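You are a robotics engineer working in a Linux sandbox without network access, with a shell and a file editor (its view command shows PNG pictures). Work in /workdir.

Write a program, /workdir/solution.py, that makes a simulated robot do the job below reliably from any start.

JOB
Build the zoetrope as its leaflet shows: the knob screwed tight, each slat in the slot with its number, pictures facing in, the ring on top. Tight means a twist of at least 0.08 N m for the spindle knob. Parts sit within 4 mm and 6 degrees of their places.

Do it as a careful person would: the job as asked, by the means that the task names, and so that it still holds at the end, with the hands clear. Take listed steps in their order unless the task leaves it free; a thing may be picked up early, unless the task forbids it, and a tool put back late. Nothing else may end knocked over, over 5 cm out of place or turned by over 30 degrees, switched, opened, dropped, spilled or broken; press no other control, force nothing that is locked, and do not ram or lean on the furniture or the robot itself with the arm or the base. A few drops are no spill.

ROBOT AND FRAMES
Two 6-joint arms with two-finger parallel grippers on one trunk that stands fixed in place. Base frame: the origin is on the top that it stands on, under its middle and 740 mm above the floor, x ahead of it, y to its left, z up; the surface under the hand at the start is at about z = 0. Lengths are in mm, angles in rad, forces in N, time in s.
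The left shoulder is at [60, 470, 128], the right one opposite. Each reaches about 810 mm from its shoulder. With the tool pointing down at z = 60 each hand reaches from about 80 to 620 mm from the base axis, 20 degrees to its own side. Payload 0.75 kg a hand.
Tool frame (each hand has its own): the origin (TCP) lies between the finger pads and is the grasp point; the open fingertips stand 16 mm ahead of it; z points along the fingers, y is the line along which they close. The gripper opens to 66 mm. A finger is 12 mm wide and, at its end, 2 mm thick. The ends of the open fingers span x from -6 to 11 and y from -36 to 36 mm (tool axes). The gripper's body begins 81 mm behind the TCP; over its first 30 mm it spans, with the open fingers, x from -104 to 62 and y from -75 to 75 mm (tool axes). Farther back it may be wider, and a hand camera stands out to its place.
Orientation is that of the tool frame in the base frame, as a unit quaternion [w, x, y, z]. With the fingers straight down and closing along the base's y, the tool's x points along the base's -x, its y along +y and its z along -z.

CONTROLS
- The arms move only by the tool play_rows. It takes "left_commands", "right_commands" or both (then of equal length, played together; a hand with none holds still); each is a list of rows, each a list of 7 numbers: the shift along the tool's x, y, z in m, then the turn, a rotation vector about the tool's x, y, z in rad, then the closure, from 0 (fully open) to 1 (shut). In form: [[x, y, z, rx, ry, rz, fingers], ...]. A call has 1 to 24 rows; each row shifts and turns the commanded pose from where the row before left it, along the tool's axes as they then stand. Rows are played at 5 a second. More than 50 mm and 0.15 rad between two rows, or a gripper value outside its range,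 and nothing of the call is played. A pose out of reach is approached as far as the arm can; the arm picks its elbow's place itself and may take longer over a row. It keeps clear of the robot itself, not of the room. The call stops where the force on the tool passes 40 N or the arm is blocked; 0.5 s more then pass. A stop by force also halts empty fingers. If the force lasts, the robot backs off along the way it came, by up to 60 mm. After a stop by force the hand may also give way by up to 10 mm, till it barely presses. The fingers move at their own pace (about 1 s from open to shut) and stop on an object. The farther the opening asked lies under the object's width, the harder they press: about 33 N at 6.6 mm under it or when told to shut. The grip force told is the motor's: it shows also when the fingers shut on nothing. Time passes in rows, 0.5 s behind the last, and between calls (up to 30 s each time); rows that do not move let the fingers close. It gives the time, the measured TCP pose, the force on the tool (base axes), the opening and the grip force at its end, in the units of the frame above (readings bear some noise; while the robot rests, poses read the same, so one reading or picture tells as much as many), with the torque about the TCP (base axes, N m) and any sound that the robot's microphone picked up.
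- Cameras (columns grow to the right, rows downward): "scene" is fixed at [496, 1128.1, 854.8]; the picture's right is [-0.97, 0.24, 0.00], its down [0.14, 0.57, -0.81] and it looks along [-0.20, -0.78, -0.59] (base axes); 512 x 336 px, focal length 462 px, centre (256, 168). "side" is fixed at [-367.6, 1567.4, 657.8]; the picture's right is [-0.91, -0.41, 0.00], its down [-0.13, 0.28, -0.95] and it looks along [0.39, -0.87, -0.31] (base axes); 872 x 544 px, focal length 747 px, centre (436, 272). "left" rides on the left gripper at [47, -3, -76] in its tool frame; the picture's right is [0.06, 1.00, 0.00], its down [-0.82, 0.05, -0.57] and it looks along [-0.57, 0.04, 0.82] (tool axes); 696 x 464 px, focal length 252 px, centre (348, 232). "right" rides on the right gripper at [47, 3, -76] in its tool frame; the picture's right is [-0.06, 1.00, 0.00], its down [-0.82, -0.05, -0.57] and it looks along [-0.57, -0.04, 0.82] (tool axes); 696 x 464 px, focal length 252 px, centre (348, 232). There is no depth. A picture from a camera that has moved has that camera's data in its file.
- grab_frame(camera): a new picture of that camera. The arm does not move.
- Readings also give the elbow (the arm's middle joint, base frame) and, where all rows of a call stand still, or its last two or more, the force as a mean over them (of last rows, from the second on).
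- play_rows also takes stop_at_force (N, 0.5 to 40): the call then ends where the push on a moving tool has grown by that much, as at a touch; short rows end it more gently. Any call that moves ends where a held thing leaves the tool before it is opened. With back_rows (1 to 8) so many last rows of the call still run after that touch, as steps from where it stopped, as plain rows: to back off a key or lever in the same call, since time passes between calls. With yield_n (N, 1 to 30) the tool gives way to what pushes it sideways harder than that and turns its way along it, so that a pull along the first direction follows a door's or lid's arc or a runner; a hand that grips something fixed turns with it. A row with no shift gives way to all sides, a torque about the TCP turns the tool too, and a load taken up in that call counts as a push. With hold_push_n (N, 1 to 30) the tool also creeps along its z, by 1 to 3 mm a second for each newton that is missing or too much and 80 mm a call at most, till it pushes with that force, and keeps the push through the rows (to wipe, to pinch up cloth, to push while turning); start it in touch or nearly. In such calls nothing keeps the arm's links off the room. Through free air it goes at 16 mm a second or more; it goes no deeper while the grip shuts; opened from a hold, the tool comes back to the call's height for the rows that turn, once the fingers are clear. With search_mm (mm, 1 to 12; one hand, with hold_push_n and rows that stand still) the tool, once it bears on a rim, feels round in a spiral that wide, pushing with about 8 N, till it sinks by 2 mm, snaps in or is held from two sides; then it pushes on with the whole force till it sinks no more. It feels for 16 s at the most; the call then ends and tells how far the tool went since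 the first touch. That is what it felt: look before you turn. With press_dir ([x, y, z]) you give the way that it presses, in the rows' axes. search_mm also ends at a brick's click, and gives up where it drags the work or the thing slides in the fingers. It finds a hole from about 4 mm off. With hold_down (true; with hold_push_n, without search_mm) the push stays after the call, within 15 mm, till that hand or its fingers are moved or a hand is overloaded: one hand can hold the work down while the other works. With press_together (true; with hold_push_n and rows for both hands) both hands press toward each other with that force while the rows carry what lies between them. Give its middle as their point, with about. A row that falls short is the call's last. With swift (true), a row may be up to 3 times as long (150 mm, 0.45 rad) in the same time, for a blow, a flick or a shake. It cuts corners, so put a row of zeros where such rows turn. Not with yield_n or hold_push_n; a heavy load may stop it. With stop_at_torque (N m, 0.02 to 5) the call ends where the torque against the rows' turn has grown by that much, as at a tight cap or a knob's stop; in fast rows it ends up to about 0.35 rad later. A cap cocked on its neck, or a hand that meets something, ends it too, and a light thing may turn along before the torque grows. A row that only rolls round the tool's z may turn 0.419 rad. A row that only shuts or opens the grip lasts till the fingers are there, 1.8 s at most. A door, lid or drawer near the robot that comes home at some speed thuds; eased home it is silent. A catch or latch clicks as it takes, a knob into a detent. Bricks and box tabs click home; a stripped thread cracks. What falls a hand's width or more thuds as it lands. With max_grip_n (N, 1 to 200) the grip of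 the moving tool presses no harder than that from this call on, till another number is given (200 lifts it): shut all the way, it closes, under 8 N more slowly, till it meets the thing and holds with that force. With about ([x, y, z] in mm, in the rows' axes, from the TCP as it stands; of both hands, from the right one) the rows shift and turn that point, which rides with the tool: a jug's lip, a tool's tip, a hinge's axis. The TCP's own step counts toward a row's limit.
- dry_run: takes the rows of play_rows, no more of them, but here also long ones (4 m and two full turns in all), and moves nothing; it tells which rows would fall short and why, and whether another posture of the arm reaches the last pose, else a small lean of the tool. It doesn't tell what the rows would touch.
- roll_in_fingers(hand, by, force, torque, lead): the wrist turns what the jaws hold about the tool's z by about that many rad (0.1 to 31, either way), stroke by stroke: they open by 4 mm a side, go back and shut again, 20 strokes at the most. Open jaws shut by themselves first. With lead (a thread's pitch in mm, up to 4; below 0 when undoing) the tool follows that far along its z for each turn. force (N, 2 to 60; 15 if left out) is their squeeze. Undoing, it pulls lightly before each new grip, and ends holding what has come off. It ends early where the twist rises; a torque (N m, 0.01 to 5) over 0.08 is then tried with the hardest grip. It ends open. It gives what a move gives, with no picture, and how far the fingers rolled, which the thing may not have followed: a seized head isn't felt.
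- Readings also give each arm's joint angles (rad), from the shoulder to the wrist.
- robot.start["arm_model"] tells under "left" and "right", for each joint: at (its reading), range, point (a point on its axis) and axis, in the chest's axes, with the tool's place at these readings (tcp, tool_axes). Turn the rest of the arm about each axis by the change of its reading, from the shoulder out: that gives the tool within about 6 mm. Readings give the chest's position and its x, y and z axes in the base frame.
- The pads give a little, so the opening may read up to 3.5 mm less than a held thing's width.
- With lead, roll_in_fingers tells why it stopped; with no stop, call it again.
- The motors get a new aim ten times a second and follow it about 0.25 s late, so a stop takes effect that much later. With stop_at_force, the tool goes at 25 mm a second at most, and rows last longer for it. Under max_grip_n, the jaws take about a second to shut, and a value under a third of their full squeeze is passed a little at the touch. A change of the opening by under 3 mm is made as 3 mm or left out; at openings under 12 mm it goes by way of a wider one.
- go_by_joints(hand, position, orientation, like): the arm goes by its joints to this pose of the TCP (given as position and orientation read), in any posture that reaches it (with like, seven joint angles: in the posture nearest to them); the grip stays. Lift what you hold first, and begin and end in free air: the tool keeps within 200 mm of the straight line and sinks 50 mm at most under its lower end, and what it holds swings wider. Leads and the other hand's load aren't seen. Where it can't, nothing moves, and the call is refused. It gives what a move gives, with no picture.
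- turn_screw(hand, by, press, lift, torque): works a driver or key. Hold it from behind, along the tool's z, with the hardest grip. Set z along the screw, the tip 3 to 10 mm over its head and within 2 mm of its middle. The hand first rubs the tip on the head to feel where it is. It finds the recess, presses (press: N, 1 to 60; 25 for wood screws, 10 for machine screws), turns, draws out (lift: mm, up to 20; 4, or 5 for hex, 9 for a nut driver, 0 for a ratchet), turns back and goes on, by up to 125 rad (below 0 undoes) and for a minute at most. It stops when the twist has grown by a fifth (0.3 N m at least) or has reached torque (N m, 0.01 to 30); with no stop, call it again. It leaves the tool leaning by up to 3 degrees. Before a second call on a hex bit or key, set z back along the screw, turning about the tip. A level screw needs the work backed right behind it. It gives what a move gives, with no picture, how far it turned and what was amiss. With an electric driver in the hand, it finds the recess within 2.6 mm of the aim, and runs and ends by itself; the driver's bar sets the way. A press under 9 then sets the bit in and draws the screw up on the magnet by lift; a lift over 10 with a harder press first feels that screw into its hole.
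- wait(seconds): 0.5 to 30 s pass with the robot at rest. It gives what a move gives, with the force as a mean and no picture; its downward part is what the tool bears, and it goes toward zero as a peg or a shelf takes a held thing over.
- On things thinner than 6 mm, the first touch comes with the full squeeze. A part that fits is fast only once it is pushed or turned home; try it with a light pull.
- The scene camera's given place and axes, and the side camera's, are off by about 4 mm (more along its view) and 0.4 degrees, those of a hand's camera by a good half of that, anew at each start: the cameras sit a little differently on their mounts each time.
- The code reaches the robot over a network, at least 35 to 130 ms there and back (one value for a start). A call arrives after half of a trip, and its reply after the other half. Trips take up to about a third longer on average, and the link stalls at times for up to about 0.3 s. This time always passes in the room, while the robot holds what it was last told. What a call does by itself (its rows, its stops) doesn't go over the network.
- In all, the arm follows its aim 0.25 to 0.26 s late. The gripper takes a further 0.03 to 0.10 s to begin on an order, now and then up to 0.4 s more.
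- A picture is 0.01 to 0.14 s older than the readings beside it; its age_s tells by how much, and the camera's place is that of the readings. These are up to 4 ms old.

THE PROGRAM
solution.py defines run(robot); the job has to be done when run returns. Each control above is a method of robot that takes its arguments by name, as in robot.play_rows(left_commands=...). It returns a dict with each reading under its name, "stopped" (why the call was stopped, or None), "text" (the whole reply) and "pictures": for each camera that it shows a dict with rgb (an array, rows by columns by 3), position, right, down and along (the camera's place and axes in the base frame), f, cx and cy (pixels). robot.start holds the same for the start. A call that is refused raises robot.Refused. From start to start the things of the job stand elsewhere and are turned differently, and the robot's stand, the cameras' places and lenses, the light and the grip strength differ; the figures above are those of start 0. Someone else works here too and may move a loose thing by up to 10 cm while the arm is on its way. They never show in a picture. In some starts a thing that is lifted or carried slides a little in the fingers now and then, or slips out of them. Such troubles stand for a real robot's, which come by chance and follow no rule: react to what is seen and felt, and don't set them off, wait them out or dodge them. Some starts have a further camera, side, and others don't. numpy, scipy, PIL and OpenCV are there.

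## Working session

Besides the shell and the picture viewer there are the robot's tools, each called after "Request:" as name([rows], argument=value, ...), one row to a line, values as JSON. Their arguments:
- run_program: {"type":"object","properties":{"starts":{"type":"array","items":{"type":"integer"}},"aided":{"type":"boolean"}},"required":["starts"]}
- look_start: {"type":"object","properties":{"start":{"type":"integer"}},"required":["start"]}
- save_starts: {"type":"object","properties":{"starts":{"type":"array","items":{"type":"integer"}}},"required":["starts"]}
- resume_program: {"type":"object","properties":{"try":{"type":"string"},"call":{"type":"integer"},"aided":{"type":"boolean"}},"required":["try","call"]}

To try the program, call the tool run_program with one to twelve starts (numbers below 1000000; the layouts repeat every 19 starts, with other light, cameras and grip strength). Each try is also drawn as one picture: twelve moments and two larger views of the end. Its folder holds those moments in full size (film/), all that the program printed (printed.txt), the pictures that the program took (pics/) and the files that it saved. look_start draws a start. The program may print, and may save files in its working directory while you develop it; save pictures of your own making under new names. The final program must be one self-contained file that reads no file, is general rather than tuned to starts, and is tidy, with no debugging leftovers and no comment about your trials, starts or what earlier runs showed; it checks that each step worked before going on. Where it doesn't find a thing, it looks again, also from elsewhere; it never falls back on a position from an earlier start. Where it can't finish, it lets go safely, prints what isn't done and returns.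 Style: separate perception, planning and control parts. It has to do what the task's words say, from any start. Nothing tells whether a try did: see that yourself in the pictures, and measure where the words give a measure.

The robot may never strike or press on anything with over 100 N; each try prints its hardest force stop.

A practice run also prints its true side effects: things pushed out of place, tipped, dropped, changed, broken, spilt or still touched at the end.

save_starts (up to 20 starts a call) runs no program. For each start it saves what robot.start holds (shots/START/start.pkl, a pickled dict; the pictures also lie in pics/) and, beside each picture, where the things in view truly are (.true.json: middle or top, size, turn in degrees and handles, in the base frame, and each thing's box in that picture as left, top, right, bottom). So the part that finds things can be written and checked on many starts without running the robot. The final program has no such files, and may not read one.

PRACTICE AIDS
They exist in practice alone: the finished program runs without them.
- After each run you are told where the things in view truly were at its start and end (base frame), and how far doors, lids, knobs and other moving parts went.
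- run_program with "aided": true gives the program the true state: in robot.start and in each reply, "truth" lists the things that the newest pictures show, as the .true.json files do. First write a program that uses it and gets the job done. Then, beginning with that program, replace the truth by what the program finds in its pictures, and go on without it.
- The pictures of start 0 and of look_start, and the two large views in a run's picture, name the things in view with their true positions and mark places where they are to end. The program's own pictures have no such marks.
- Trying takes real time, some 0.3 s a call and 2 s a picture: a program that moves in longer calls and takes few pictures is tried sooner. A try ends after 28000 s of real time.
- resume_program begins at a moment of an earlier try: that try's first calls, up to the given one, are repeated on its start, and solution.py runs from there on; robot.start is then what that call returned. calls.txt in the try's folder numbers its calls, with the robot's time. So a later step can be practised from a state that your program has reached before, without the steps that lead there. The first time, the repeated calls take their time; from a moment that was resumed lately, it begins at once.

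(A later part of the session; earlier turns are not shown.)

Request:
run_program(starts=[143,144,150,151,152,153,154,155,156,157,158,159], aided=true)

```text
start 143: the program ran to its end; ended at 1004 s after 680 calls; force stops 0; side effects: none; picture: runs/042_start143/film.png
truly, at the start (base frame, mm): zoetrope foot middle [356.0, 34.0, 47.0], turned -95.0 degrees; brass bearing middle [268.0, 149.0, 6.0], turned -151.0 degrees; slotted disc middle [271.0, 302.0, 22.0], turned 101.0 degrees; white spacer middle [314.0, 183.0, 15.0], turned -47.0 degrees; picture slat middle [486.0, -228.0, 52.0], turned -84.0 degrees; picture slat middle [511.0, 366.0, 52.0], turned -90.0 degrees; picture slat middle [502.0, -389.0, 52.0], turned -84.0 degrees; picture slat middle [511.0, 204.0, 52.0], turned -90.0 degrees; picture slat middle [511.0, 474.0, 52.0], turned -90.0 degrees; picture slat middle [480.0, -174.0, 52.0], turned -84.0 degrees; picture slat middle [511.0, 312.0, 52.0], turned -90.0 degrees; picture slat middle [496.0, -335.0, 52.0], turned -84.0 degrees; picture slat middle [511.0, 420.0, 52.0], turned -90.0 degrees; picture slat middle [475.0, -120.0, 52.0], turned -84.0 degrees; picture slat middle [491.0, -281.0, 52.0], turned -84.0 degrees; picture slat middle [511.0, 258.0, 52.0], turned -90.0 degrees
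truly, at the end (base frame, mm): zoetrope foot middle [234.0, -3.0, 47.0], turned -87.0 degrees; brass bearing middle [234.0, -3.0, 42.0], turned -110.0 degrees; slotted disc middle [234.0, -3.0, 61.0], turned 29.0 degrees; white spacer middle [234.0, -3.0, 80.0], turned 138.0 degrees; picture slat middle [236.0, 65.0, 95.0], turned -1.0 degrees; picture slat middle [270.0, 55.0, 95.0], turned -31.0 degrees; picture slat middle [294.0, 30.0, 95.0], turned -61.0 degrees; picture slat middle [302.0, -5.0, 95.0], turned -92.0 degrees; picture slat middle [290.0, -37.0, 94.0], turned -121.0 degrees; picture slat middle [266.0, -63.0, 95.0], turned -152.0 degrees; picture slat middle [232.0, -71.0, 95.0], turned 178.0 degrees; picture slat middle [198.0, -61.0, 95.0], turned 149.0 degrees; picture slat middle [174.0, -35.0, 95.0], turned 119.0 degrees; picture slat middle [474.0, -121.0, 52.0], turned -84.0 degrees; picture slat middle [491.0, -282.0, 52.0], turned -84.0 degrees; picture slat middle [511.0, 258.0, 52.0], turned -90.0 degrees
Stopped: the right hand cannot reach [132.  -1. 166.]. Not done: slat 10, slat 11, slat 12, ring.

start 144: the program ran to its end; ended at 937 s after 596 calls; force stops 0; side effects: none; picture: runs/042_start144/film.png
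truly, at the start (base frame, mm): zoetrope foot middle [215.0, 48.0, 47.0], turned -97.0 degrees; brass bearing middle [313.0, 499.0, 15.0], turned 102.0 degrees; slotted disc middle [261.0, 269.0, 22.0], turned -90.0 degrees; white spacer middle [27.0, 148.0, 6.0], turned -9.0 degrees; picture slat middle [388.0, -255.0, 52.0], turned -94.0 degrees; picture slat middle [411.0, 366.0, 52.0], turned -90.0 degrees; picture slat middle [377.0, -416.0, 52.0], turned -94.0 degrees; picture slat middle [411.0, 204.0, 52.0], turned -90.0 degrees; picture slat middle [411.0, 474.0, 52.0], turned -90.0 degrees; picture slat middle [391.0, -201.0, 52.0], turned -94.0 degrees; picture slat middle [411.0, 312.0, 52.0], turned -90.0 degrees; picture slat middle [380.0, -363.0, 52.0], turned -94.0 degrees; picture slat middle [411.0, 420.0, 52.0], turned -90.0 degrees; picture slat middle [395.0, -147.0, 52.0], turned -94.0 degrees; picture slat middle [384.0, -309.0, 52.0], turned -94.0 degrees; picture slat middle [411.0, 258.0, 52.0], turned -90.0 degrees
truly, at the end (base frame, mm): zoetrope foot middle [236.0, 1.0, 47.0], turned -101.0 degrees; brass bearing middle [236.0, 0.0, 42.0], turned 85.0 degrees; slotted disc middle [236.0, 1.0, 61.0], turned 90.0 degrees; white spacer middle [236.0, 1.0, 80.0], turned -134.0 degrees; picture slat middle [178.0, 34.0, 95.0], turned 60.0 degrees; picture slat middle [202.0, 59.0, 95.0], turned 30.0 degrees; picture slat middle [236.0, 68.0, 95.0], turned 0.0 degrees; picture slat middle [270.0, 59.0, 95.0], turned -30.0 degrees; picture slat middle [295.0, 35.0, 95.0], turned -60.0 degrees; picture slat middle [304.0, 1.0, 95.0], turned -90.0 degrees; picture slat middle [294.0, -32.0, 95.0], turned -120.0 degrees; picture slat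 middle [270.0, -57.0, 95.0], turned -150.0 degrees; picture slat middle [236.0, -66.0, 95.0], turned -180.0 degrees; picture slat middle [203.0, -58.0, 95.0], turned 150.0 degrees; picture slat middle [179.0, -33.0, 95.0], turned 120.0 degrees; picture slat middle [168.0, 0.0, 95.0], turned 90.0 degrees
The zoetrope is built.

start 150: the program ran to its end; ended at 1168 s after 810 calls; force stops 0; side effects: none; picture: runs/042_start150/film.png
truly, at the start (base frame, mm): zoetrope foot middle [335.0, 10.0, 47.0], turned -98.0 degrees; brass bearing middle [360.0, 519.0, 6.0], turned -85.0 degrees; slotted disc middle [265.0, 235.0, 22.0], turned -171.0 degrees; white spacer middle [191.0, 411.0, 6.0], turned 121.0 degrees; picture slat middle [501.0, -251.0, 52.0], turned -94.0 degrees; picture slat middle [511.0, 366.0, 52.0], turned -90.0 degrees; picture slat middle [491.0, -413.0, 52.0], turned -94.0 degrees; picture slat middle [511.0, 204.0, 52.0], turned -90.0 degrees; picture slat middle [511.0, 474.0, 52.0], turned -90.0 degrees; picture slat middle [504.0, -197.0, 52.0], turned -94.0 degrees; picture slat middle [511.0, 312.0, 52.0], turned -90.0 degrees; picture slat middle [494.0, -359.0, 52.0], turned -94.0 degrees; picture slat middle [511.0, 420.0, 52.0], turned -90.0 degrees; picture slat middle [508.0, -143.0, 52.0], turned -94.0 degrees; picture slat middle [497.0, -305.0, 52.0], turned -94.0 degrees; picture slat middle [511.0, 258.0, 52.0], turned -90.0 degrees
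truly, at the end (base frame, mm): zoetrope foot middle [168.0, 25.0, 47.0], turned -94.0 degrees; brass bearing middle [168.0, 25.0, 42.0], turned 115.0 degrees; slotted disc middle [168.0, 25.0, 61.0], turned -102.0 degrees; white spacer middle [168.0, 25.0, 80.0], turned 22.0 degrees; picture slat middle [217.0, -19.0, 95.0], turned -132.0 degrees; picture slat middle [189.0, -39.0, 95.0], turned -162.0 degrees; picture slat middle [154.0, -39.0, 95.0], turned 168.0 degrees; picture slat middle [124.0, -24.0, 95.0], turned 138.0 degrees; picture slat middle [105.0, 5.0, 95.0], turned 108.0 degrees; picture slat middle [103.0, 39.0, 95.0], turned 78.0 degrees; picture slat middle [119.0, 70.0, 95.0], turned 48.0 degrees; picture slat middle [147.0, 89.0, 95.0], turned 18.0 degrees; picture slat middle [182.0, 92.0, 95.0], turned -12.0 degrees; picture slat middle [214.0, 77.0, 95.0], turned -42.0 degrees; picture slat middle [233.0, 46.0, 95.0], turned -72.0 degrees; picture slat middle [234.0, 11.0, 95.0], turned -102.0 degrees
The zoetrope is built.

start 151: the program ran to its end; ended at 1022 s after 658 calls; force stops 0; side effects: none; picture: runs/042_start151/film.png
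truly, at the start (base frame, mm): zoetrope foot middle [360.0, 9.0, 47.0], turned -111.0 degrees; brass bearing middle [472.0, 192.0, 15.0], turned -107.0 degrees; slotted disc middle [244.0, 388.0, 21.0], turned -154.0 degrees; white spacer middle [388.0, 130.0, 6.0], turned 0.0 degrees; picture slat middle [489.0, -231.0, 52.0], turned -91.0 degrees; picture slat middle [506.0, 371.0, 52.0], turned -90.0 degrees; picture slat middle [487.0, -393.0, 52.0], turned -91.0 degrees; picture slat middle [505.0, 209.0, 52.0], turned -90.0 degrees; picture slat middle [506.0, 479.0, 52.0], turned -90.0 degrees; picture slat middle [490.0, -177.0, 52.0], turned -91.0 degrees; picture slat middle [506.0, 317.0, 52.0], turned -90.0 degrees; picture slat middle [488.0, -339.0, 52.0], turned -91.0 degrees; picture slat middle [506.0, 425.0, 52.0], turned -90.0 degrees; picture slat middle [490.0, -123.0, 52.0], turned -91.0 degrees; picture slat middle [488.0, -285.0, 52.0], turned -91.0 degrees; picture slat middle [506.0, 263.0, 52.0], turned -90.0 degrees
truly, at the end (base frame, mm): zoetrope foot middle [228.0, -5.0, 47.0], turned -102.0 degrees; brass bearing middle [229.0, -5.0, 42.0], turned 69.0 degrees; slotted disc middle [228.0, -5.0, 61.0], turned 88.0 degrees; white spacer middle [228.0, -5.0, 80.0], turned -131.0 degrees; picture slat middle [172.0, 31.0, 95.0], turned 58.0 degrees; picture slat middle [197.0, 55.0, 95.0], turned 28.0 degrees; picture slat middle [232.0, 62.0, 95.0], turned -2.0 degrees; picture slat middle [265.0, 53.0, 95.0], turned -32.0 degrees; picture slat middle [289.0, 26.0, 95.0], turned -62.0 degrees; picture slat middle [296.0, -8.0, 95.0], turned -92.0 degrees; picture slat middle [285.0, -41.0, 95.0], turned -122.0 degrees; picture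 slat middle [259.0, -63.0, 95.0], turned -152.0 degrees; picture slat middle [225.0, -71.0, 95.0], turned 178.0 degrees; picture slat middle [192.0, -61.0, 95.0], turned 148.0 degrees; picture slat middle [168.0, -36.0, 95.0], turned 117.0 degrees; picture slat middle [161.0, -2.0, 95.0], turned 88.0 degrees
The zoetrope is built.

start 152: the program ran to its end; ended at 986 s after 640 calls; force stops 0; side effects: none; picture: runs/042_start152/film.png
truly, at the start (base frame, mm): zoetrope foot middle [236.0, 46.0, 47.0], turned -91.0 degrees; brass bearing middle [360.0, 229.0, 15.0], turned 140.0 degrees; slotted disc middle [153.0, 249.0, 22.0], turned 136.0 degrees; white spacer middle [376.0, 77.0, 6.0], turned -6.0 degrees; picture slat middle [396.0, -218.0, 52.0], turned -89.0 degrees; picture slat middle [411.0, 366.0, 52.0], turned -90.0 degrees; picture slat middle [400.0, -380.0, 52.0], turned -89.0 degrees; picture slat middle [411.0, 204.0, 52.0], turned -90.0 degrees; picture slat middle [411.0, 474.0, 52.0], turned -90.0 degrees; picture slat middle [395.0, -164.0, 52.0], turned -89.0 degrees; picture slat middle [411.0, 312.0, 52.0], turned -90.0 degrees; picture slat middle [399.0, -326.0, 52.0], turned -89.0 degrees; picture slat middle [411.0, 420.0, 52.0], turned -90.0 degrees; picture slat middle [394.0, -110.0, 52.0], turned -89.0 degrees; picture slat middle [398.0, -272.0, 52.0], turned -89.0 degrees; picture slat middle [411.0, 258.0, 52.0], turned -90.0 degrees
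truly, at the end (base frame, mm): zoetrope foot middle [229.0, 17.0, 47.0], turned -91.0 degrees; brass bearing middle [229.0, 17.0, 42.0], turned 94.0 degrees; slotted disc middle [229.0, 17.0, 61.0], turned 105.0 degrees; picture slat middle [163.0, 35.0, 95.0], turned 75.0 degrees; picture slat middle [183.0, 64.0, 95.0], turned 45.0 degrees; picture slat middle [212.0, 81.0, 95.0], turned 15.0 degrees; picture slat middle [246.0, 81.0, 95.0], turned -15.0 degrees; picture slat middle [276.0, 64.0, 95.0], turned -45.0 degrees; picture slat middle [293.0, 34.0, 95.0], turned -75.0 degrees; picture slat middle [295.0, -1.0, 95.0], turned -105.0 degrees; picture slat middle [277.0, -31.0, 95.0], turned -135.0 degrees; picture slat middle [246.0, -49.0, 95.0], turned -165.0 degrees; picture slat middle [211.0, -49.0, 95.0], turned 165.0 degrees; picture slat middle [181.0, -31.0, 95.0], turned 135.0 degrees; picture slat middle [163.0, 0.0, 95.0], turned 105.0 degrees; top ring middle [229.0, 18.0, 132.0], turned 45.0 degrees
The zoetrope is built.

start 153: the program ran to its end; ended at 1004 s after 648 calls; force stops 0; side effects: none; picture: runs/042_start153/film.png
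truly, at the start (base frame, mm): zoetrope foot middle [325.0, 26.0, 47.0], turned -74.0 degrees; brass bearing middle [268.0, 428.0, 15.0], turned -29.0 degrees; slotted disc middle [274.0, 234.0, 22.0], turned -169.0 degrees; white spacer middle [459.0, 216.0, 15.0], turned 93.0 degrees; picture slat middle [483.0, -234.0, 52.0], turned -85.0 degrees; picture slat middle [494.0, 356.0, 52.0], turned -85.0 degrees; picture slat middle [497.0, -395.0, 52.0], turned -85.0 degrees; picture slat middle [507.0, 194.0, 52.0], turned -85.0 degrees; picture slat middle [485.0, 463.0, 52.0], turned -85.0 degrees; picture slat middle [479.0, -180.0, 52.0], turned -85.0 degrees; picture slat middle [498.0, 302.0, 52.0], turned -85.0 degrees; picture slat middle [492.0, -341.0, 52.0], turned -85.0 degrees; picture slat middle [489.0, 410.0, 52.0], turned -85.0 degrees; picture slat middle [474.0, -126.0, 52.0], turned -85.0 degrees; picture slat middle [488.0, -287.0, 52.0], turned -85.0 degrees; picture slat middle [502.0, 248.0, 52.0], turned -85.0 degrees
truly, at the end (base frame, mm): zoetrope foot middle [230.0, 2.0, 47.0], turned -68.0 degrees; brass bearing middle [230.0, 1.0, 42.0], turned -19.0 degrees; slotted disc middle [230.0, 1.0, 61.0], turned 87.0 degrees; white spacer middle [230.0, 1.0, 80.0], turned -49.0 degrees; picture slat middle [174.0, 38.0, 95.0], turned 57.0 degrees; picture slat middle [200.0, 61.0, 95.0], turned 27.0 degrees; picture slat middle [234.0, 70.0, 95.0], turned -3.0 degrees; picture slat middle [267.0, 57.0, 95.0], turned -33.0 degrees; picture slat middle [291.0, 32.0, 95.0], turned -63.0 degrees; picture slat middle [298.0, -3.0, 95.0], turned -93.0 degrees; picture slat middle [287.0, -36.0, 95.0], turned -123.0 degrees; picture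 slat middle [260.0, -59.0, 95.0], turned -153.0 degrees; picture slat middle [226.0, -66.0, 95.0], turned 177.0 degrees; picture slat middle [193.0, -55.0, 95.0], turned 147.0 degrees; picture slat middle [170.0, -29.0, 95.0], turned 117.0 degrees; picture slat middle [162.0, 6.0, 95.0], turned 87.0 degrees
The zoetrope is built.

start 154: the program ran to its end; ended at 1060 s after 664 calls; force stops 0; side effects: none; picture: runs/042_start154/film.png
truly, at the start (base frame, mm): zoetrope foot middle [324.0, 34.0, 47.0], turned -92.0 degrees; brass bearing middle [198.0, 327.0, 6.0], turned 94.0 degrees; slotted disc middle [228.0, 207.0, 21.0], turned 83.0 degrees; white spacer middle [208.0, 412.0, 9.0], turned 89.0 degrees; picture slat middle [498.0, -254.0, 52.0], turned -90.0 degrees; picture slat middle [485.0, 373.0, 52.0], turned -85.0 degrees; picture slat middle [499.0, -416.0, 52.0], turned -90.0 degrees; picture slat middle [498.0, 211.0, 52.0], turned -85.0 degrees; picture slat middle [475.0, 480.0, 52.0], turned -85.0 degrees; picture slat middle [497.0, -200.0, 52.0], turned -90.0 degrees; picture slat middle [489.0, 319.0, 52.0], turned -85.0 degrees; picture slat middle [499.0, -362.0, 52.0], turned -90.0 degrees; picture slat middle [480.0, 427.0, 52.0], turned -85.0 degrees; picture slat middle [497.0, -147.0, 52.0], turned -90.0 degrees; picture slat middle [498.0, -308.0, 52.0], turned -90.0 degrees; picture slat middle [494.0, 265.0, 52.0], turned -85.0 degrees
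truly, at the end (base frame, mm): zoetrope foot middle [233.0, 0.0, 47.0], turned -90.0 degrees; brass bearing middle [233.0, 0.0, 42.0], turned 118.0 degrees; slotted disc middle [233.0, 0.0, 61.0], turned 89.0 degrees; white spacer middle [233.0, 0.0, 80.0], turned 43.0 degrees; picture slat middle [177.0, 35.0, 95.0], turned 59.0 degrees; picture slat middle [201.0, 60.0, 95.0], turned 29.0 degrees; picture slat middle [235.0, 68.0, 95.0], turned -1.0 degrees; picture slat middle [269.0, 58.0, 95.0], turned -31.0 degrees; picture slat middle [292.0, 32.0, 95.0], turned -61.0 degrees; picture slat middle [301.0, -2.0, 95.0], turned -91.0 degrees; picture slat middle [291.0, -35.0, 95.0], turned -121.0 degrees; picture slat middle [266.0, -60.0, 95.0], turned -151.0 degrees; picture slat middle [231.0, -66.0, 95.0], turned 179.0 degrees; picture slat middle [198.0, -57.0, 95.0], turned 149.0 degrees; picture slat middle [174.0, -32.0, 95.0], turned 119.0 degrees; picture slat middle [165.0, 2.0, 95.0], turned 89.0 degrees
The zoetrope is built.

start 155: the program ran to its end; ended at 1059 s after 684 calls; force stops 0; side effects: none; picture: runs/042_start155/film.png
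truly, at the start (base frame, mm): zoetrope foot middle [240.0, 34.0, 47.0], turned -98.0 degrees; brass bearing middle [500.0, 504.0, 6.0], turned 149.0 degrees; slotted disc middle [137.0, 232.0, 20.0], turned 20.0 degrees; white spacer middle [227.0, 457.0, 15.0], turned -41.0 degrees; picture slat middle [397.0, -253.0, 52.0], turned -88.0 degrees; picture slat middle [411.0, 366.0, 52.0], turned -90.0 degrees; picture slat middle [403.0, -415.0, 52.0], turned -88.0 degrees; picture slat middle [411.0, 204.0, 52.0], turned -90.0 degrees; picture slat middle [411.0, 474.0, 52.0], turned -90.0 degrees; picture slat middle [395.0, -199.0, 52.0], turned -88.0 degrees; picture slat middle [411.0, 312.0, 52.0], turned -90.0 degrees; picture slat middle [401.0, -361.0, 52.0], turned -88.0 degrees; picture slat middle [411.0, 420.0, 52.0], turned -90.0 degrees; picture slat middle [393.0, -145.0, 52.0], turned -88.0 degrees; picture slat middle [399.0, -307.0, 52.0], turned -88.0 degrees; picture slat middle [411.0, 258.0, 52.0], turned -90.0 degrees
truly, at the end (base frame, mm): zoetrope foot middle [225.0, -1.0, 47.0], turned -114.0 degrees; brass bearing middle [225.0, -1.0, 42.0], turned 116.0 degrees; slotted disc middle [225.0, -1.0, 61.0], turned 86.0 degrees; white spacer middle [225.0, -1.0, 80.0], turned 53.0 degrees; picture slat middle [168.0, 38.0, 95.0], turned 56.0 degrees; picture slat middle [196.0, 59.0, 95.0], turned 26.0 degrees; picture slat middle [230.0, 67.0, 95.0], turned -4.0 degrees; picture slat middle [263.0, 56.0, 95.0], turned -34.0 degrees; picture slat middle [286.0, 29.0, 95.0], turned -64.0 degrees; picture slat middle [292.0, -5.0, 95.0], turned -94.0 degrees; picture slat middle [281.0, -39.0, 95.0], turned -124.0 degrees; picture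 slat middle [255.0, -62.0, 95.0], turned -154.0 degrees; picture slat middle [220.0, -67.0, 95.0], turned 176.0 degrees; picture slat middle [188.0, -56.0, 95.0], turned 146.0 degrees; picture slat middle [165.0, -30.0, 95.0], turned 116.0 degrees; picture slat middle [158.0, 4.0, 95.0], turned 86.0 degrees
The zoetrope is built.

start 156: the program ran to its end; ended at 1055 s after 687 calls; force stops 0; side effects: none; picture: runs/042_start156/film.png
truly, at the start (base frame, mm): zoetrope foot middle [352.0, 42.0, 47.0], turned -75.0 degrees; brass bearing middle [215.0, 426.0, 6.0], turned 131.0 degrees; slotted disc middle [255.0, 282.0, 22.0], turned 79.0 degrees; white spacer middle [290.0, 400.0, 15.0], turned -58.0 degrees; picture slat middle [479.0, -250.0, 52.0], turned -90.0 degrees; picture slat middle [504.0, 372.0, 52.0], turned -92.0 degrees; picture slat middle [480.0, -412.0, 52.0], turned -90.0 degrees; picture slat middle [499.0, 210.0, 52.0], turned -92.0 degrees; picture slat middle [507.0, 480.0, 52.0], turned -92.0 degrees; picture slat middle [479.0, -196.0, 52.0], turned -90.0 degrees; picture slat middle [503.0, 318.0, 52.0], turned -92.0 degrees; picture slat middle [479.0, -358.0, 52.0], turned -90.0 degrees; picture slat middle [506.0, 426.0, 52.0], turned -92.0 degrees; picture slat middle [478.0, -142.0, 52.0], turned -90.0 degrees; picture slat middle [479.0, -304.0, 52.0], turned -90.0 degrees; picture slat middle [501.0, 264.0, 52.0], turned -92.0 degrees
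truly, at the end (base frame, mm): zoetrope foot middle [234.0, -4.0, 47.0], turned -68.0 degrees; brass bearing middle [234.0, -4.0, 42.0], turned 105.0 degrees; slotted disc middle [234.0, -4.0, 61.0], turned 90.0 degrees; picture slat middle [177.0, 29.0, 95.0], turned 60.0 degrees; picture slat middle [200.0, 56.0, 95.0], turned 30.0 degrees; picture slat middle [235.0, 64.0, 95.0], turned 0.0 degrees; picture slat middle [270.0, 56.0, 95.0], turned -30.0 degrees; picture slat middle [294.0, 30.0, 95.0], turned -60.0 degrees; picture slat middle [300.0, -5.0, 95.0], turned -90.0 degrees; picture slat middle [292.0, -38.0, 95.0], turned -120.0 degrees; picture slat middle [268.0, -62.0, 95.0], turned -150.0 degrees; picture slat middle [234.0, -71.0, 95.0], turned 180.0 degrees; picture slat middle [201.0, -62.0, 95.0], turned 150.0 degrees; picture slat middle [177.0, -37.0, 95.0], turned 120.0 degrees; picture slat middle [166.0, -4.0, 95.0], turned 90.0 degrees; top ring middle [234.0, -2.0, 132.0], turned 76.0 degrees
The zoetrope is built.

start 157: the program ran to its end; ended at 964 s after 642 calls; force stops 0; side effects: none; picture: runs/042_start157/film.png
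truly, at the start (base frame, mm): zoetrope foot middle [266.0, 95.0, 47.0], turned -95.0 degrees; brass bearing middle [254.0, 453.0, 15.0], turned -164.0 degrees; slotted disc middle [311.0, 319.0, 22.0], turned -90.0 degrees; white spacer middle [113.0, 248.0, 6.0], turned -133.0 degrees; picture slat middle [431.0, -199.0, 52.0], turned -90.0 degrees; picture slat middle [461.0, 416.0, 52.0], turned -90.0 degrees; picture slat middle [430.0, -361.0, 52.0], turned -90.0 degrees; picture slat middle [461.0, 254.0, 52.0], turned -90.0 degrees; picture slat middle [461.0, 524.0, 52.0], turned -90.0 degrees; picture slat middle [431.0, -145.0, 52.0], turned -90.0 degrees; picture slat middle [461.0, 362.0, 52.0], turned -90.0 degrees; picture slat middle [430.0, -307.0, 52.0], turned -90.0 degrees; picture slat middle [461.0, 470.0, 52.0], turned -90.0 degrees; picture slat middle [431.0, -91.0, 52.0], turned -90.0 degrees; picture slat middle [430.0, -253.0, 52.0], turned -90.0 degrees; picture slat middle [461.0, 308.0, 52.0], turned -90.0 degrees
truly, at the end (base frame, mm): zoetrope foot middle [231.0, 24.0, 47.0], turned -102.0 degrees; brass bearing middle [231.0, 24.0, 42.0], turned 143.0 degrees; slotted disc middle [231.0, 24.0, 61.0], turned 102.0 degrees; white spacer middle [231.0, 24.0, 80.0], turned 96.0 degrees; picture slat middle [168.0, 45.0, 95.0], turned 72.0 degrees; picture slat middle [217.0, 89.0, 95.0], turned 12.0 degrees; picture slat middle [252.0, 87.0, 95.0], turned -18.0 degrees; picture slat middle [281.0, 69.0, 95.0], turned -48.0 degrees; picture slat middle [297.0, 38.0, 95.0], turned -78.0 degrees; picture slat middle [296.0, 3.0, 95.0], turned -108.0 degrees; picture slat middle [277.0, -26.0, 95.0], turned -138.0 degrees; picture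 slat middle [246.0, -43.0, 95.0], turned -168.0 degrees; picture slat middle [210.0, -41.0, 95.0], turned 162.0 degrees; picture slat middle [181.0, -21.0, 95.0], turned 132.0 degrees; picture slat middle [164.0, 10.0, 95.0], turned 102.0 degrees; top ring middle [231.0, 23.0, 132.0], turned -91.0 degrees
The zoetrope is built.

start 158: the program ran to its end; ended at 1056 s after 649 calls; force stops 0; side effects: none; picture: runs/042_start158/film.png
truly, at the start (base frame, mm): zoetrope foot middle [318.0, 49.0, 47.0], turned -84.0 degrees; brass bearing middle [337.0, 438.0, 15.0], turned -171.0 degrees; slotted disc middle [227.0, 248.0, 21.0], turned -17.0 degrees; white spacer middle [242.0, 394.0, 15.0], turned 99.0 degrees; picture slat middle [511.0, -244.0, 52.0], turned -90.0 degrees; picture slat middle [495.0, 356.0, 52.0], turned -93.0 degrees; picture slat middle [511.0, -406.0, 52.0], turned -90.0 degrees; picture slat middle [487.0, 194.0, 52.0], turned -93.0 degrees; picture slat middle [500.0, 464.0, 52.0], turned -93.0 degrees; picture slat middle [511.0, -190.0, 52.0], turned -90.0 degrees; picture slat middle [492.0, 302.0, 52.0], turned -93.0 degrees; picture slat middle [511.0, -352.0, 52.0], turned -90.0 degrees; picture slat middle [497.0, 410.0, 52.0], turned -93.0 degrees; picture slat middle [511.0, -136.0, 52.0], turned -90.0 degrees; picture slat middle [511.0, -298.0, 52.0], turned -90.0 degrees; picture slat middle [490.0, 248.0, 52.0], turned -93.0 degrees
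truly, at the end (base frame, mm): zoetrope foot middle [234.0, 1.0, 47.0], turned -88.0 degrees; brass bearing middle [234.0, 0.0, 42.0], turned -153.0 degrees; slotted disc middle [234.0, 1.0, 61.0], turned 90.0 degrees; white spacer middle [234.0, 0.0, 80.0], turned -45.0 degrees; picture slat middle [176.0, 34.0, 95.0], turned 60.0 degrees; picture slat middle [201.0, 58.0, 95.0], turned 30.0 degrees; picture slat middle [233.0, 68.0, 95.0], turned 0.0 degrees; picture slat middle [267.0, 60.0, 95.0], turned -30.0 degrees; picture slat middle [292.0, 35.0, 95.0], turned -60.0 degrees; picture slat middle [301.0, 1.0, 95.0], turned -90.0 degrees; picture slat middle [293.0, -32.0, 95.0], turned -120.0 degrees; picture slat middle [268.0, -57.0, 95.0], turned -150.0 degrees; picture slat middle [235.0, -66.0, 95.0], turned -179.0 degrees; picture slat middle [201.0, -57.0, 95.0], turned 150.0 degrees; picture slat middle [176.0, -34.0, 95.0], turned 120.0 degrees; picture slat middle [165.0, 0.0, 95.0], turned 90.0 degrees
The zoetrope is built.

start 159: the program ran to its end; ended at 1037 s after 666 calls; force stops 0; side effects: none; picture: runs/042_start159/film.png
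truly, at the start (base frame, mm): zoetrope foot middle [336.0, 24.0, 47.0], turned -82.0 degrees; brass bearing middle [292.0, 444.0, 15.0], turned -152.0 degrees; slotted disc middle [330.0, 267.0, 22.0], turned -89.0 degrees; white spacer middle [205.0, 411.0, 9.0], turned 89.0 degrees; picture slat middle [511.0, -244.0, 52.0], turned -90.0 degrees; picture slat middle [479.0, 366.0, 52.0], turned -89.0 degrees; picture slat middle [511.0, -406.0, 52.0], turned -90.0 degrees; picture slat middle [481.0, 204.0, 52.0], turned -89.0 degrees; picture slat middle [477.0, 474.0, 52.0], turned -89.0 degrees; picture slat middle [511.0, -190.0, 52.0], turned -90.0 degrees; picture slat middle [480.0, 312.0, 52.0], turned -89.0 degrees; picture slat middle [511.0, -352.0, 52.0], turned -90.0 degrees; picture slat middle [478.0, 420.0, 52.0], turned -89.0 degrees; picture slat middle [511.0, -136.0, 52.0], turned -90.0 degrees; picture slat middle [511.0, -298.0, 52.0], turned -90.0 degrees; picture slat middle [480.0, 258.0, 52.0], turned -89.0 degrees
truly, at the end (base frame, mm): zoetrope foot middle [278.0, -6.0, 47.0], turned -91.0 degrees; slotted disc middle [278.0, -5.0, 61.0], turned 87.0 degrees; white spacer middle [278.0, -6.0, 80.0], turned 56.0 degrees; picture slat middle [222.0, 31.0, 95.0], turned 57.0 degrees; picture slat middle [247.0, 55.0, 95.0], turned 27.0 degrees; picture slat middle [281.0, 61.0, 95.0], turned -3.0 degrees; picture slat middle [315.0, 52.0, 95.0], turned -33.0 degrees; picture slat middle [338.0, 25.0, 95.0], turned -63.0 degrees; picture slat middle [346.0, -9.0, 95.0], turned -93.0 degrees; picture slat middle [335.0, -42.0, 95.0], turned -123.0 degrees; picture slat middle [308.0, -64.0, 95.0], turned -153.0 degrees; picture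 slat middle [274.0, -71.0, 95.0], turned 177.0 degrees; picture slat middle [242.0, -61.0, 95.0], turned 147.0 degrees; picture slat middle [217.0, -37.0, 95.0], turned 117.0 degrees; picture slat middle [210.0, -2.0, 95.0], turned 87.0 degrees; top ring middle [277.0, -5.0, 132.0], turned 47.0 degrees
The zoetrope is built.
```

```bash
cd /workdir && wc -l src/* && grep -n "insert_slat 10" -A60 runs/042_start143/out.txt | head -150
```

```text
   212 src/10_geometry.py
   212 src/20_edges.py
   170 src/25_shapes.py
   266 src/30_find.py
    58 src/35_read.py
   107 src/40_filter.py
    82 src/45_scene.py
   194 src/50_plan.py
   215 src/55_grips.py
   224 src/60_arm.py
   434 src/70_look.py
   482 src/80_handle.py
   114 src/90_job.py
  2770 total
367: 589   896  insert_slat 10
368- 589   896   bring_slot_round 10
369- 589   896   pick 10
370- 589   896    choose_grip 10 -> (R,[ 0.  -3.5 84. ]^180.0>90,25.00) tool [ 477.1 -118.8   94.1]^0.1>-84
371- 593   906    refit v97 10 -> True fit(0.73,46) d[ 0.2 -0.  -0.2  1.6  0.9  0.3] est [ 478.2 -114.6   52.9] ^0.1>6 true [475.0, -121.0, 52.0] ^0>-84.0
372- 600   913    descend False calls 7 off [ 0.2 -0.6 -0.  -0.4 -0.6  6.2]
373- 602   916    close_on R -> False gap 24.8 off [ 0.3 -0.7 -0.   0.1 -0.2 51.8]
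374- 602   916    find 10
375- 602   916     read_racks 
376- 614   936     read_racks  -> None [(10, [477.0, -115.0]), (11, [494.0, -277.0]), (12, [509.0, 266.0])]
377- 614   936    choose_grip 10 -> (R,[ 0.   3.5 84. ]^180.0>-90,25.00) tool [ 476.  -112.2   89.8]^0.3>96
378- 617   942    refit v102 10 -> True fit(0.79,42) d[-0.  -0.5 -0.1  3.4  1.7  0. ] est [ 479.6 -113.7   48.3] ^0.7>6 true [475.0, -121.0, 52.0] ^0>-84.0
379- 623   947    descend True calls 6 off [-0.1  0.1 -0.1 -0.8  0.4  3.1]
380- 624   948    close_on R -> True gap 1.9 off [-0.1  0.1  0.  -0.6  0.1  3.3]
381- 625   951   TROUBLE insert_slat the right hand cannot reach [132.  -1. 166.]
382- 625   951  EXC Trouble('the right hand cannot reach [132.  -1. 166.]') [('mount', 2915), ('mount', 2719), ('insert_slat', 2585), ('travel', 1732), ('joints_for', 1570)]
383: 625   951  insert_slat 10
384- 625   951   bring_slot_round 10
385- 625   951   pick 10
386- 625   951   TROUBLE insert_slat the right hand cannot reach [132.  -1. 166.]
387- 625   951  EXC Trouble('the right hand cannot reach [132.  -1. 166.]') [('mount', 2915), ('mount', 2719), ('insert_slat', 2585), ('travel', 1732), ('joints_for', 1570)]
388: 625   951  insert_slat 10
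389- 625   951   bring_slot_round 10
390- 625   951   pick 10
391- 625   951   TROUBLE insert_slat the right hand cannot reach [132.  -1. 166.]
392- 625   951  EXC Trouble('the right hand cannot reach [132.  -1. 166.]') [('mount', 2915), ('mount', 2719), ('insert_slat', 2585), ('travel', 1732), ('joints_for', 1570)]
393: 625   951  insert_slat 10
394- 625   951   bring_slot_round 10
395- 625   951   pick 10
396- 625   951   TROUBLE insert_slat the right hand cannot reach [132.  -1. 166.]
397- 625   951  EXC Trouble('the right hand cannot reach [132.  -1. 166.]') [('mount', 2915), ('mount', 2719), ('insert_slat', 2585), ('travel', 1732), ('joints_for', 1570)]
398- 625   951  put_down R [ 480.1 -113.6    5.8]^0.7>6
399- 630   956   lower 22.1 went 5.9 [ 246.3 -112.5   18. ] gap 1.9
400- 636   961   lower 21.8 went 5.6 [ 247.8 -112.5   18.1] gap 1.9
401- 642   966   lower 23.1 went 7.4 [ 249.2 -112.3   17.6] gap 1.9
402- 646   970   lower 20.3 went 4.4 [ 247.5 -111.    17.7] gap 1.9
403- 652   975   lower 21.9 went 6.1 [ 244.9 -112.2   17.7] gap 1.9
404- 659   981   lower 19.8 went 3.8 [ 246.3 -114.5   17.8] gap 1.9
405- 663   984   lower 21.9 went 6.0 [ 250.1 -114.3   17.7] gap 1.9
406- 669   990   lower 21.1 went 5.3 [ 249.1 -111.8   17.6] gap 1.9
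407- 672   992   lower 22.7 went 7.1 [ 246.1 -110.1   17.5] gap 1.9
408- 676   996   lower 22.3 went 6.6 [ 245.8 -113.9   17.6] gap 1.9
409- 680  1004  KEPT end
410- 680  1004  END ['foot', 'bearing', 'disc', 'spacer', 'knob', 1, 2, 3, 4, 5, 6, 7, 8, 9] cpu 65
```

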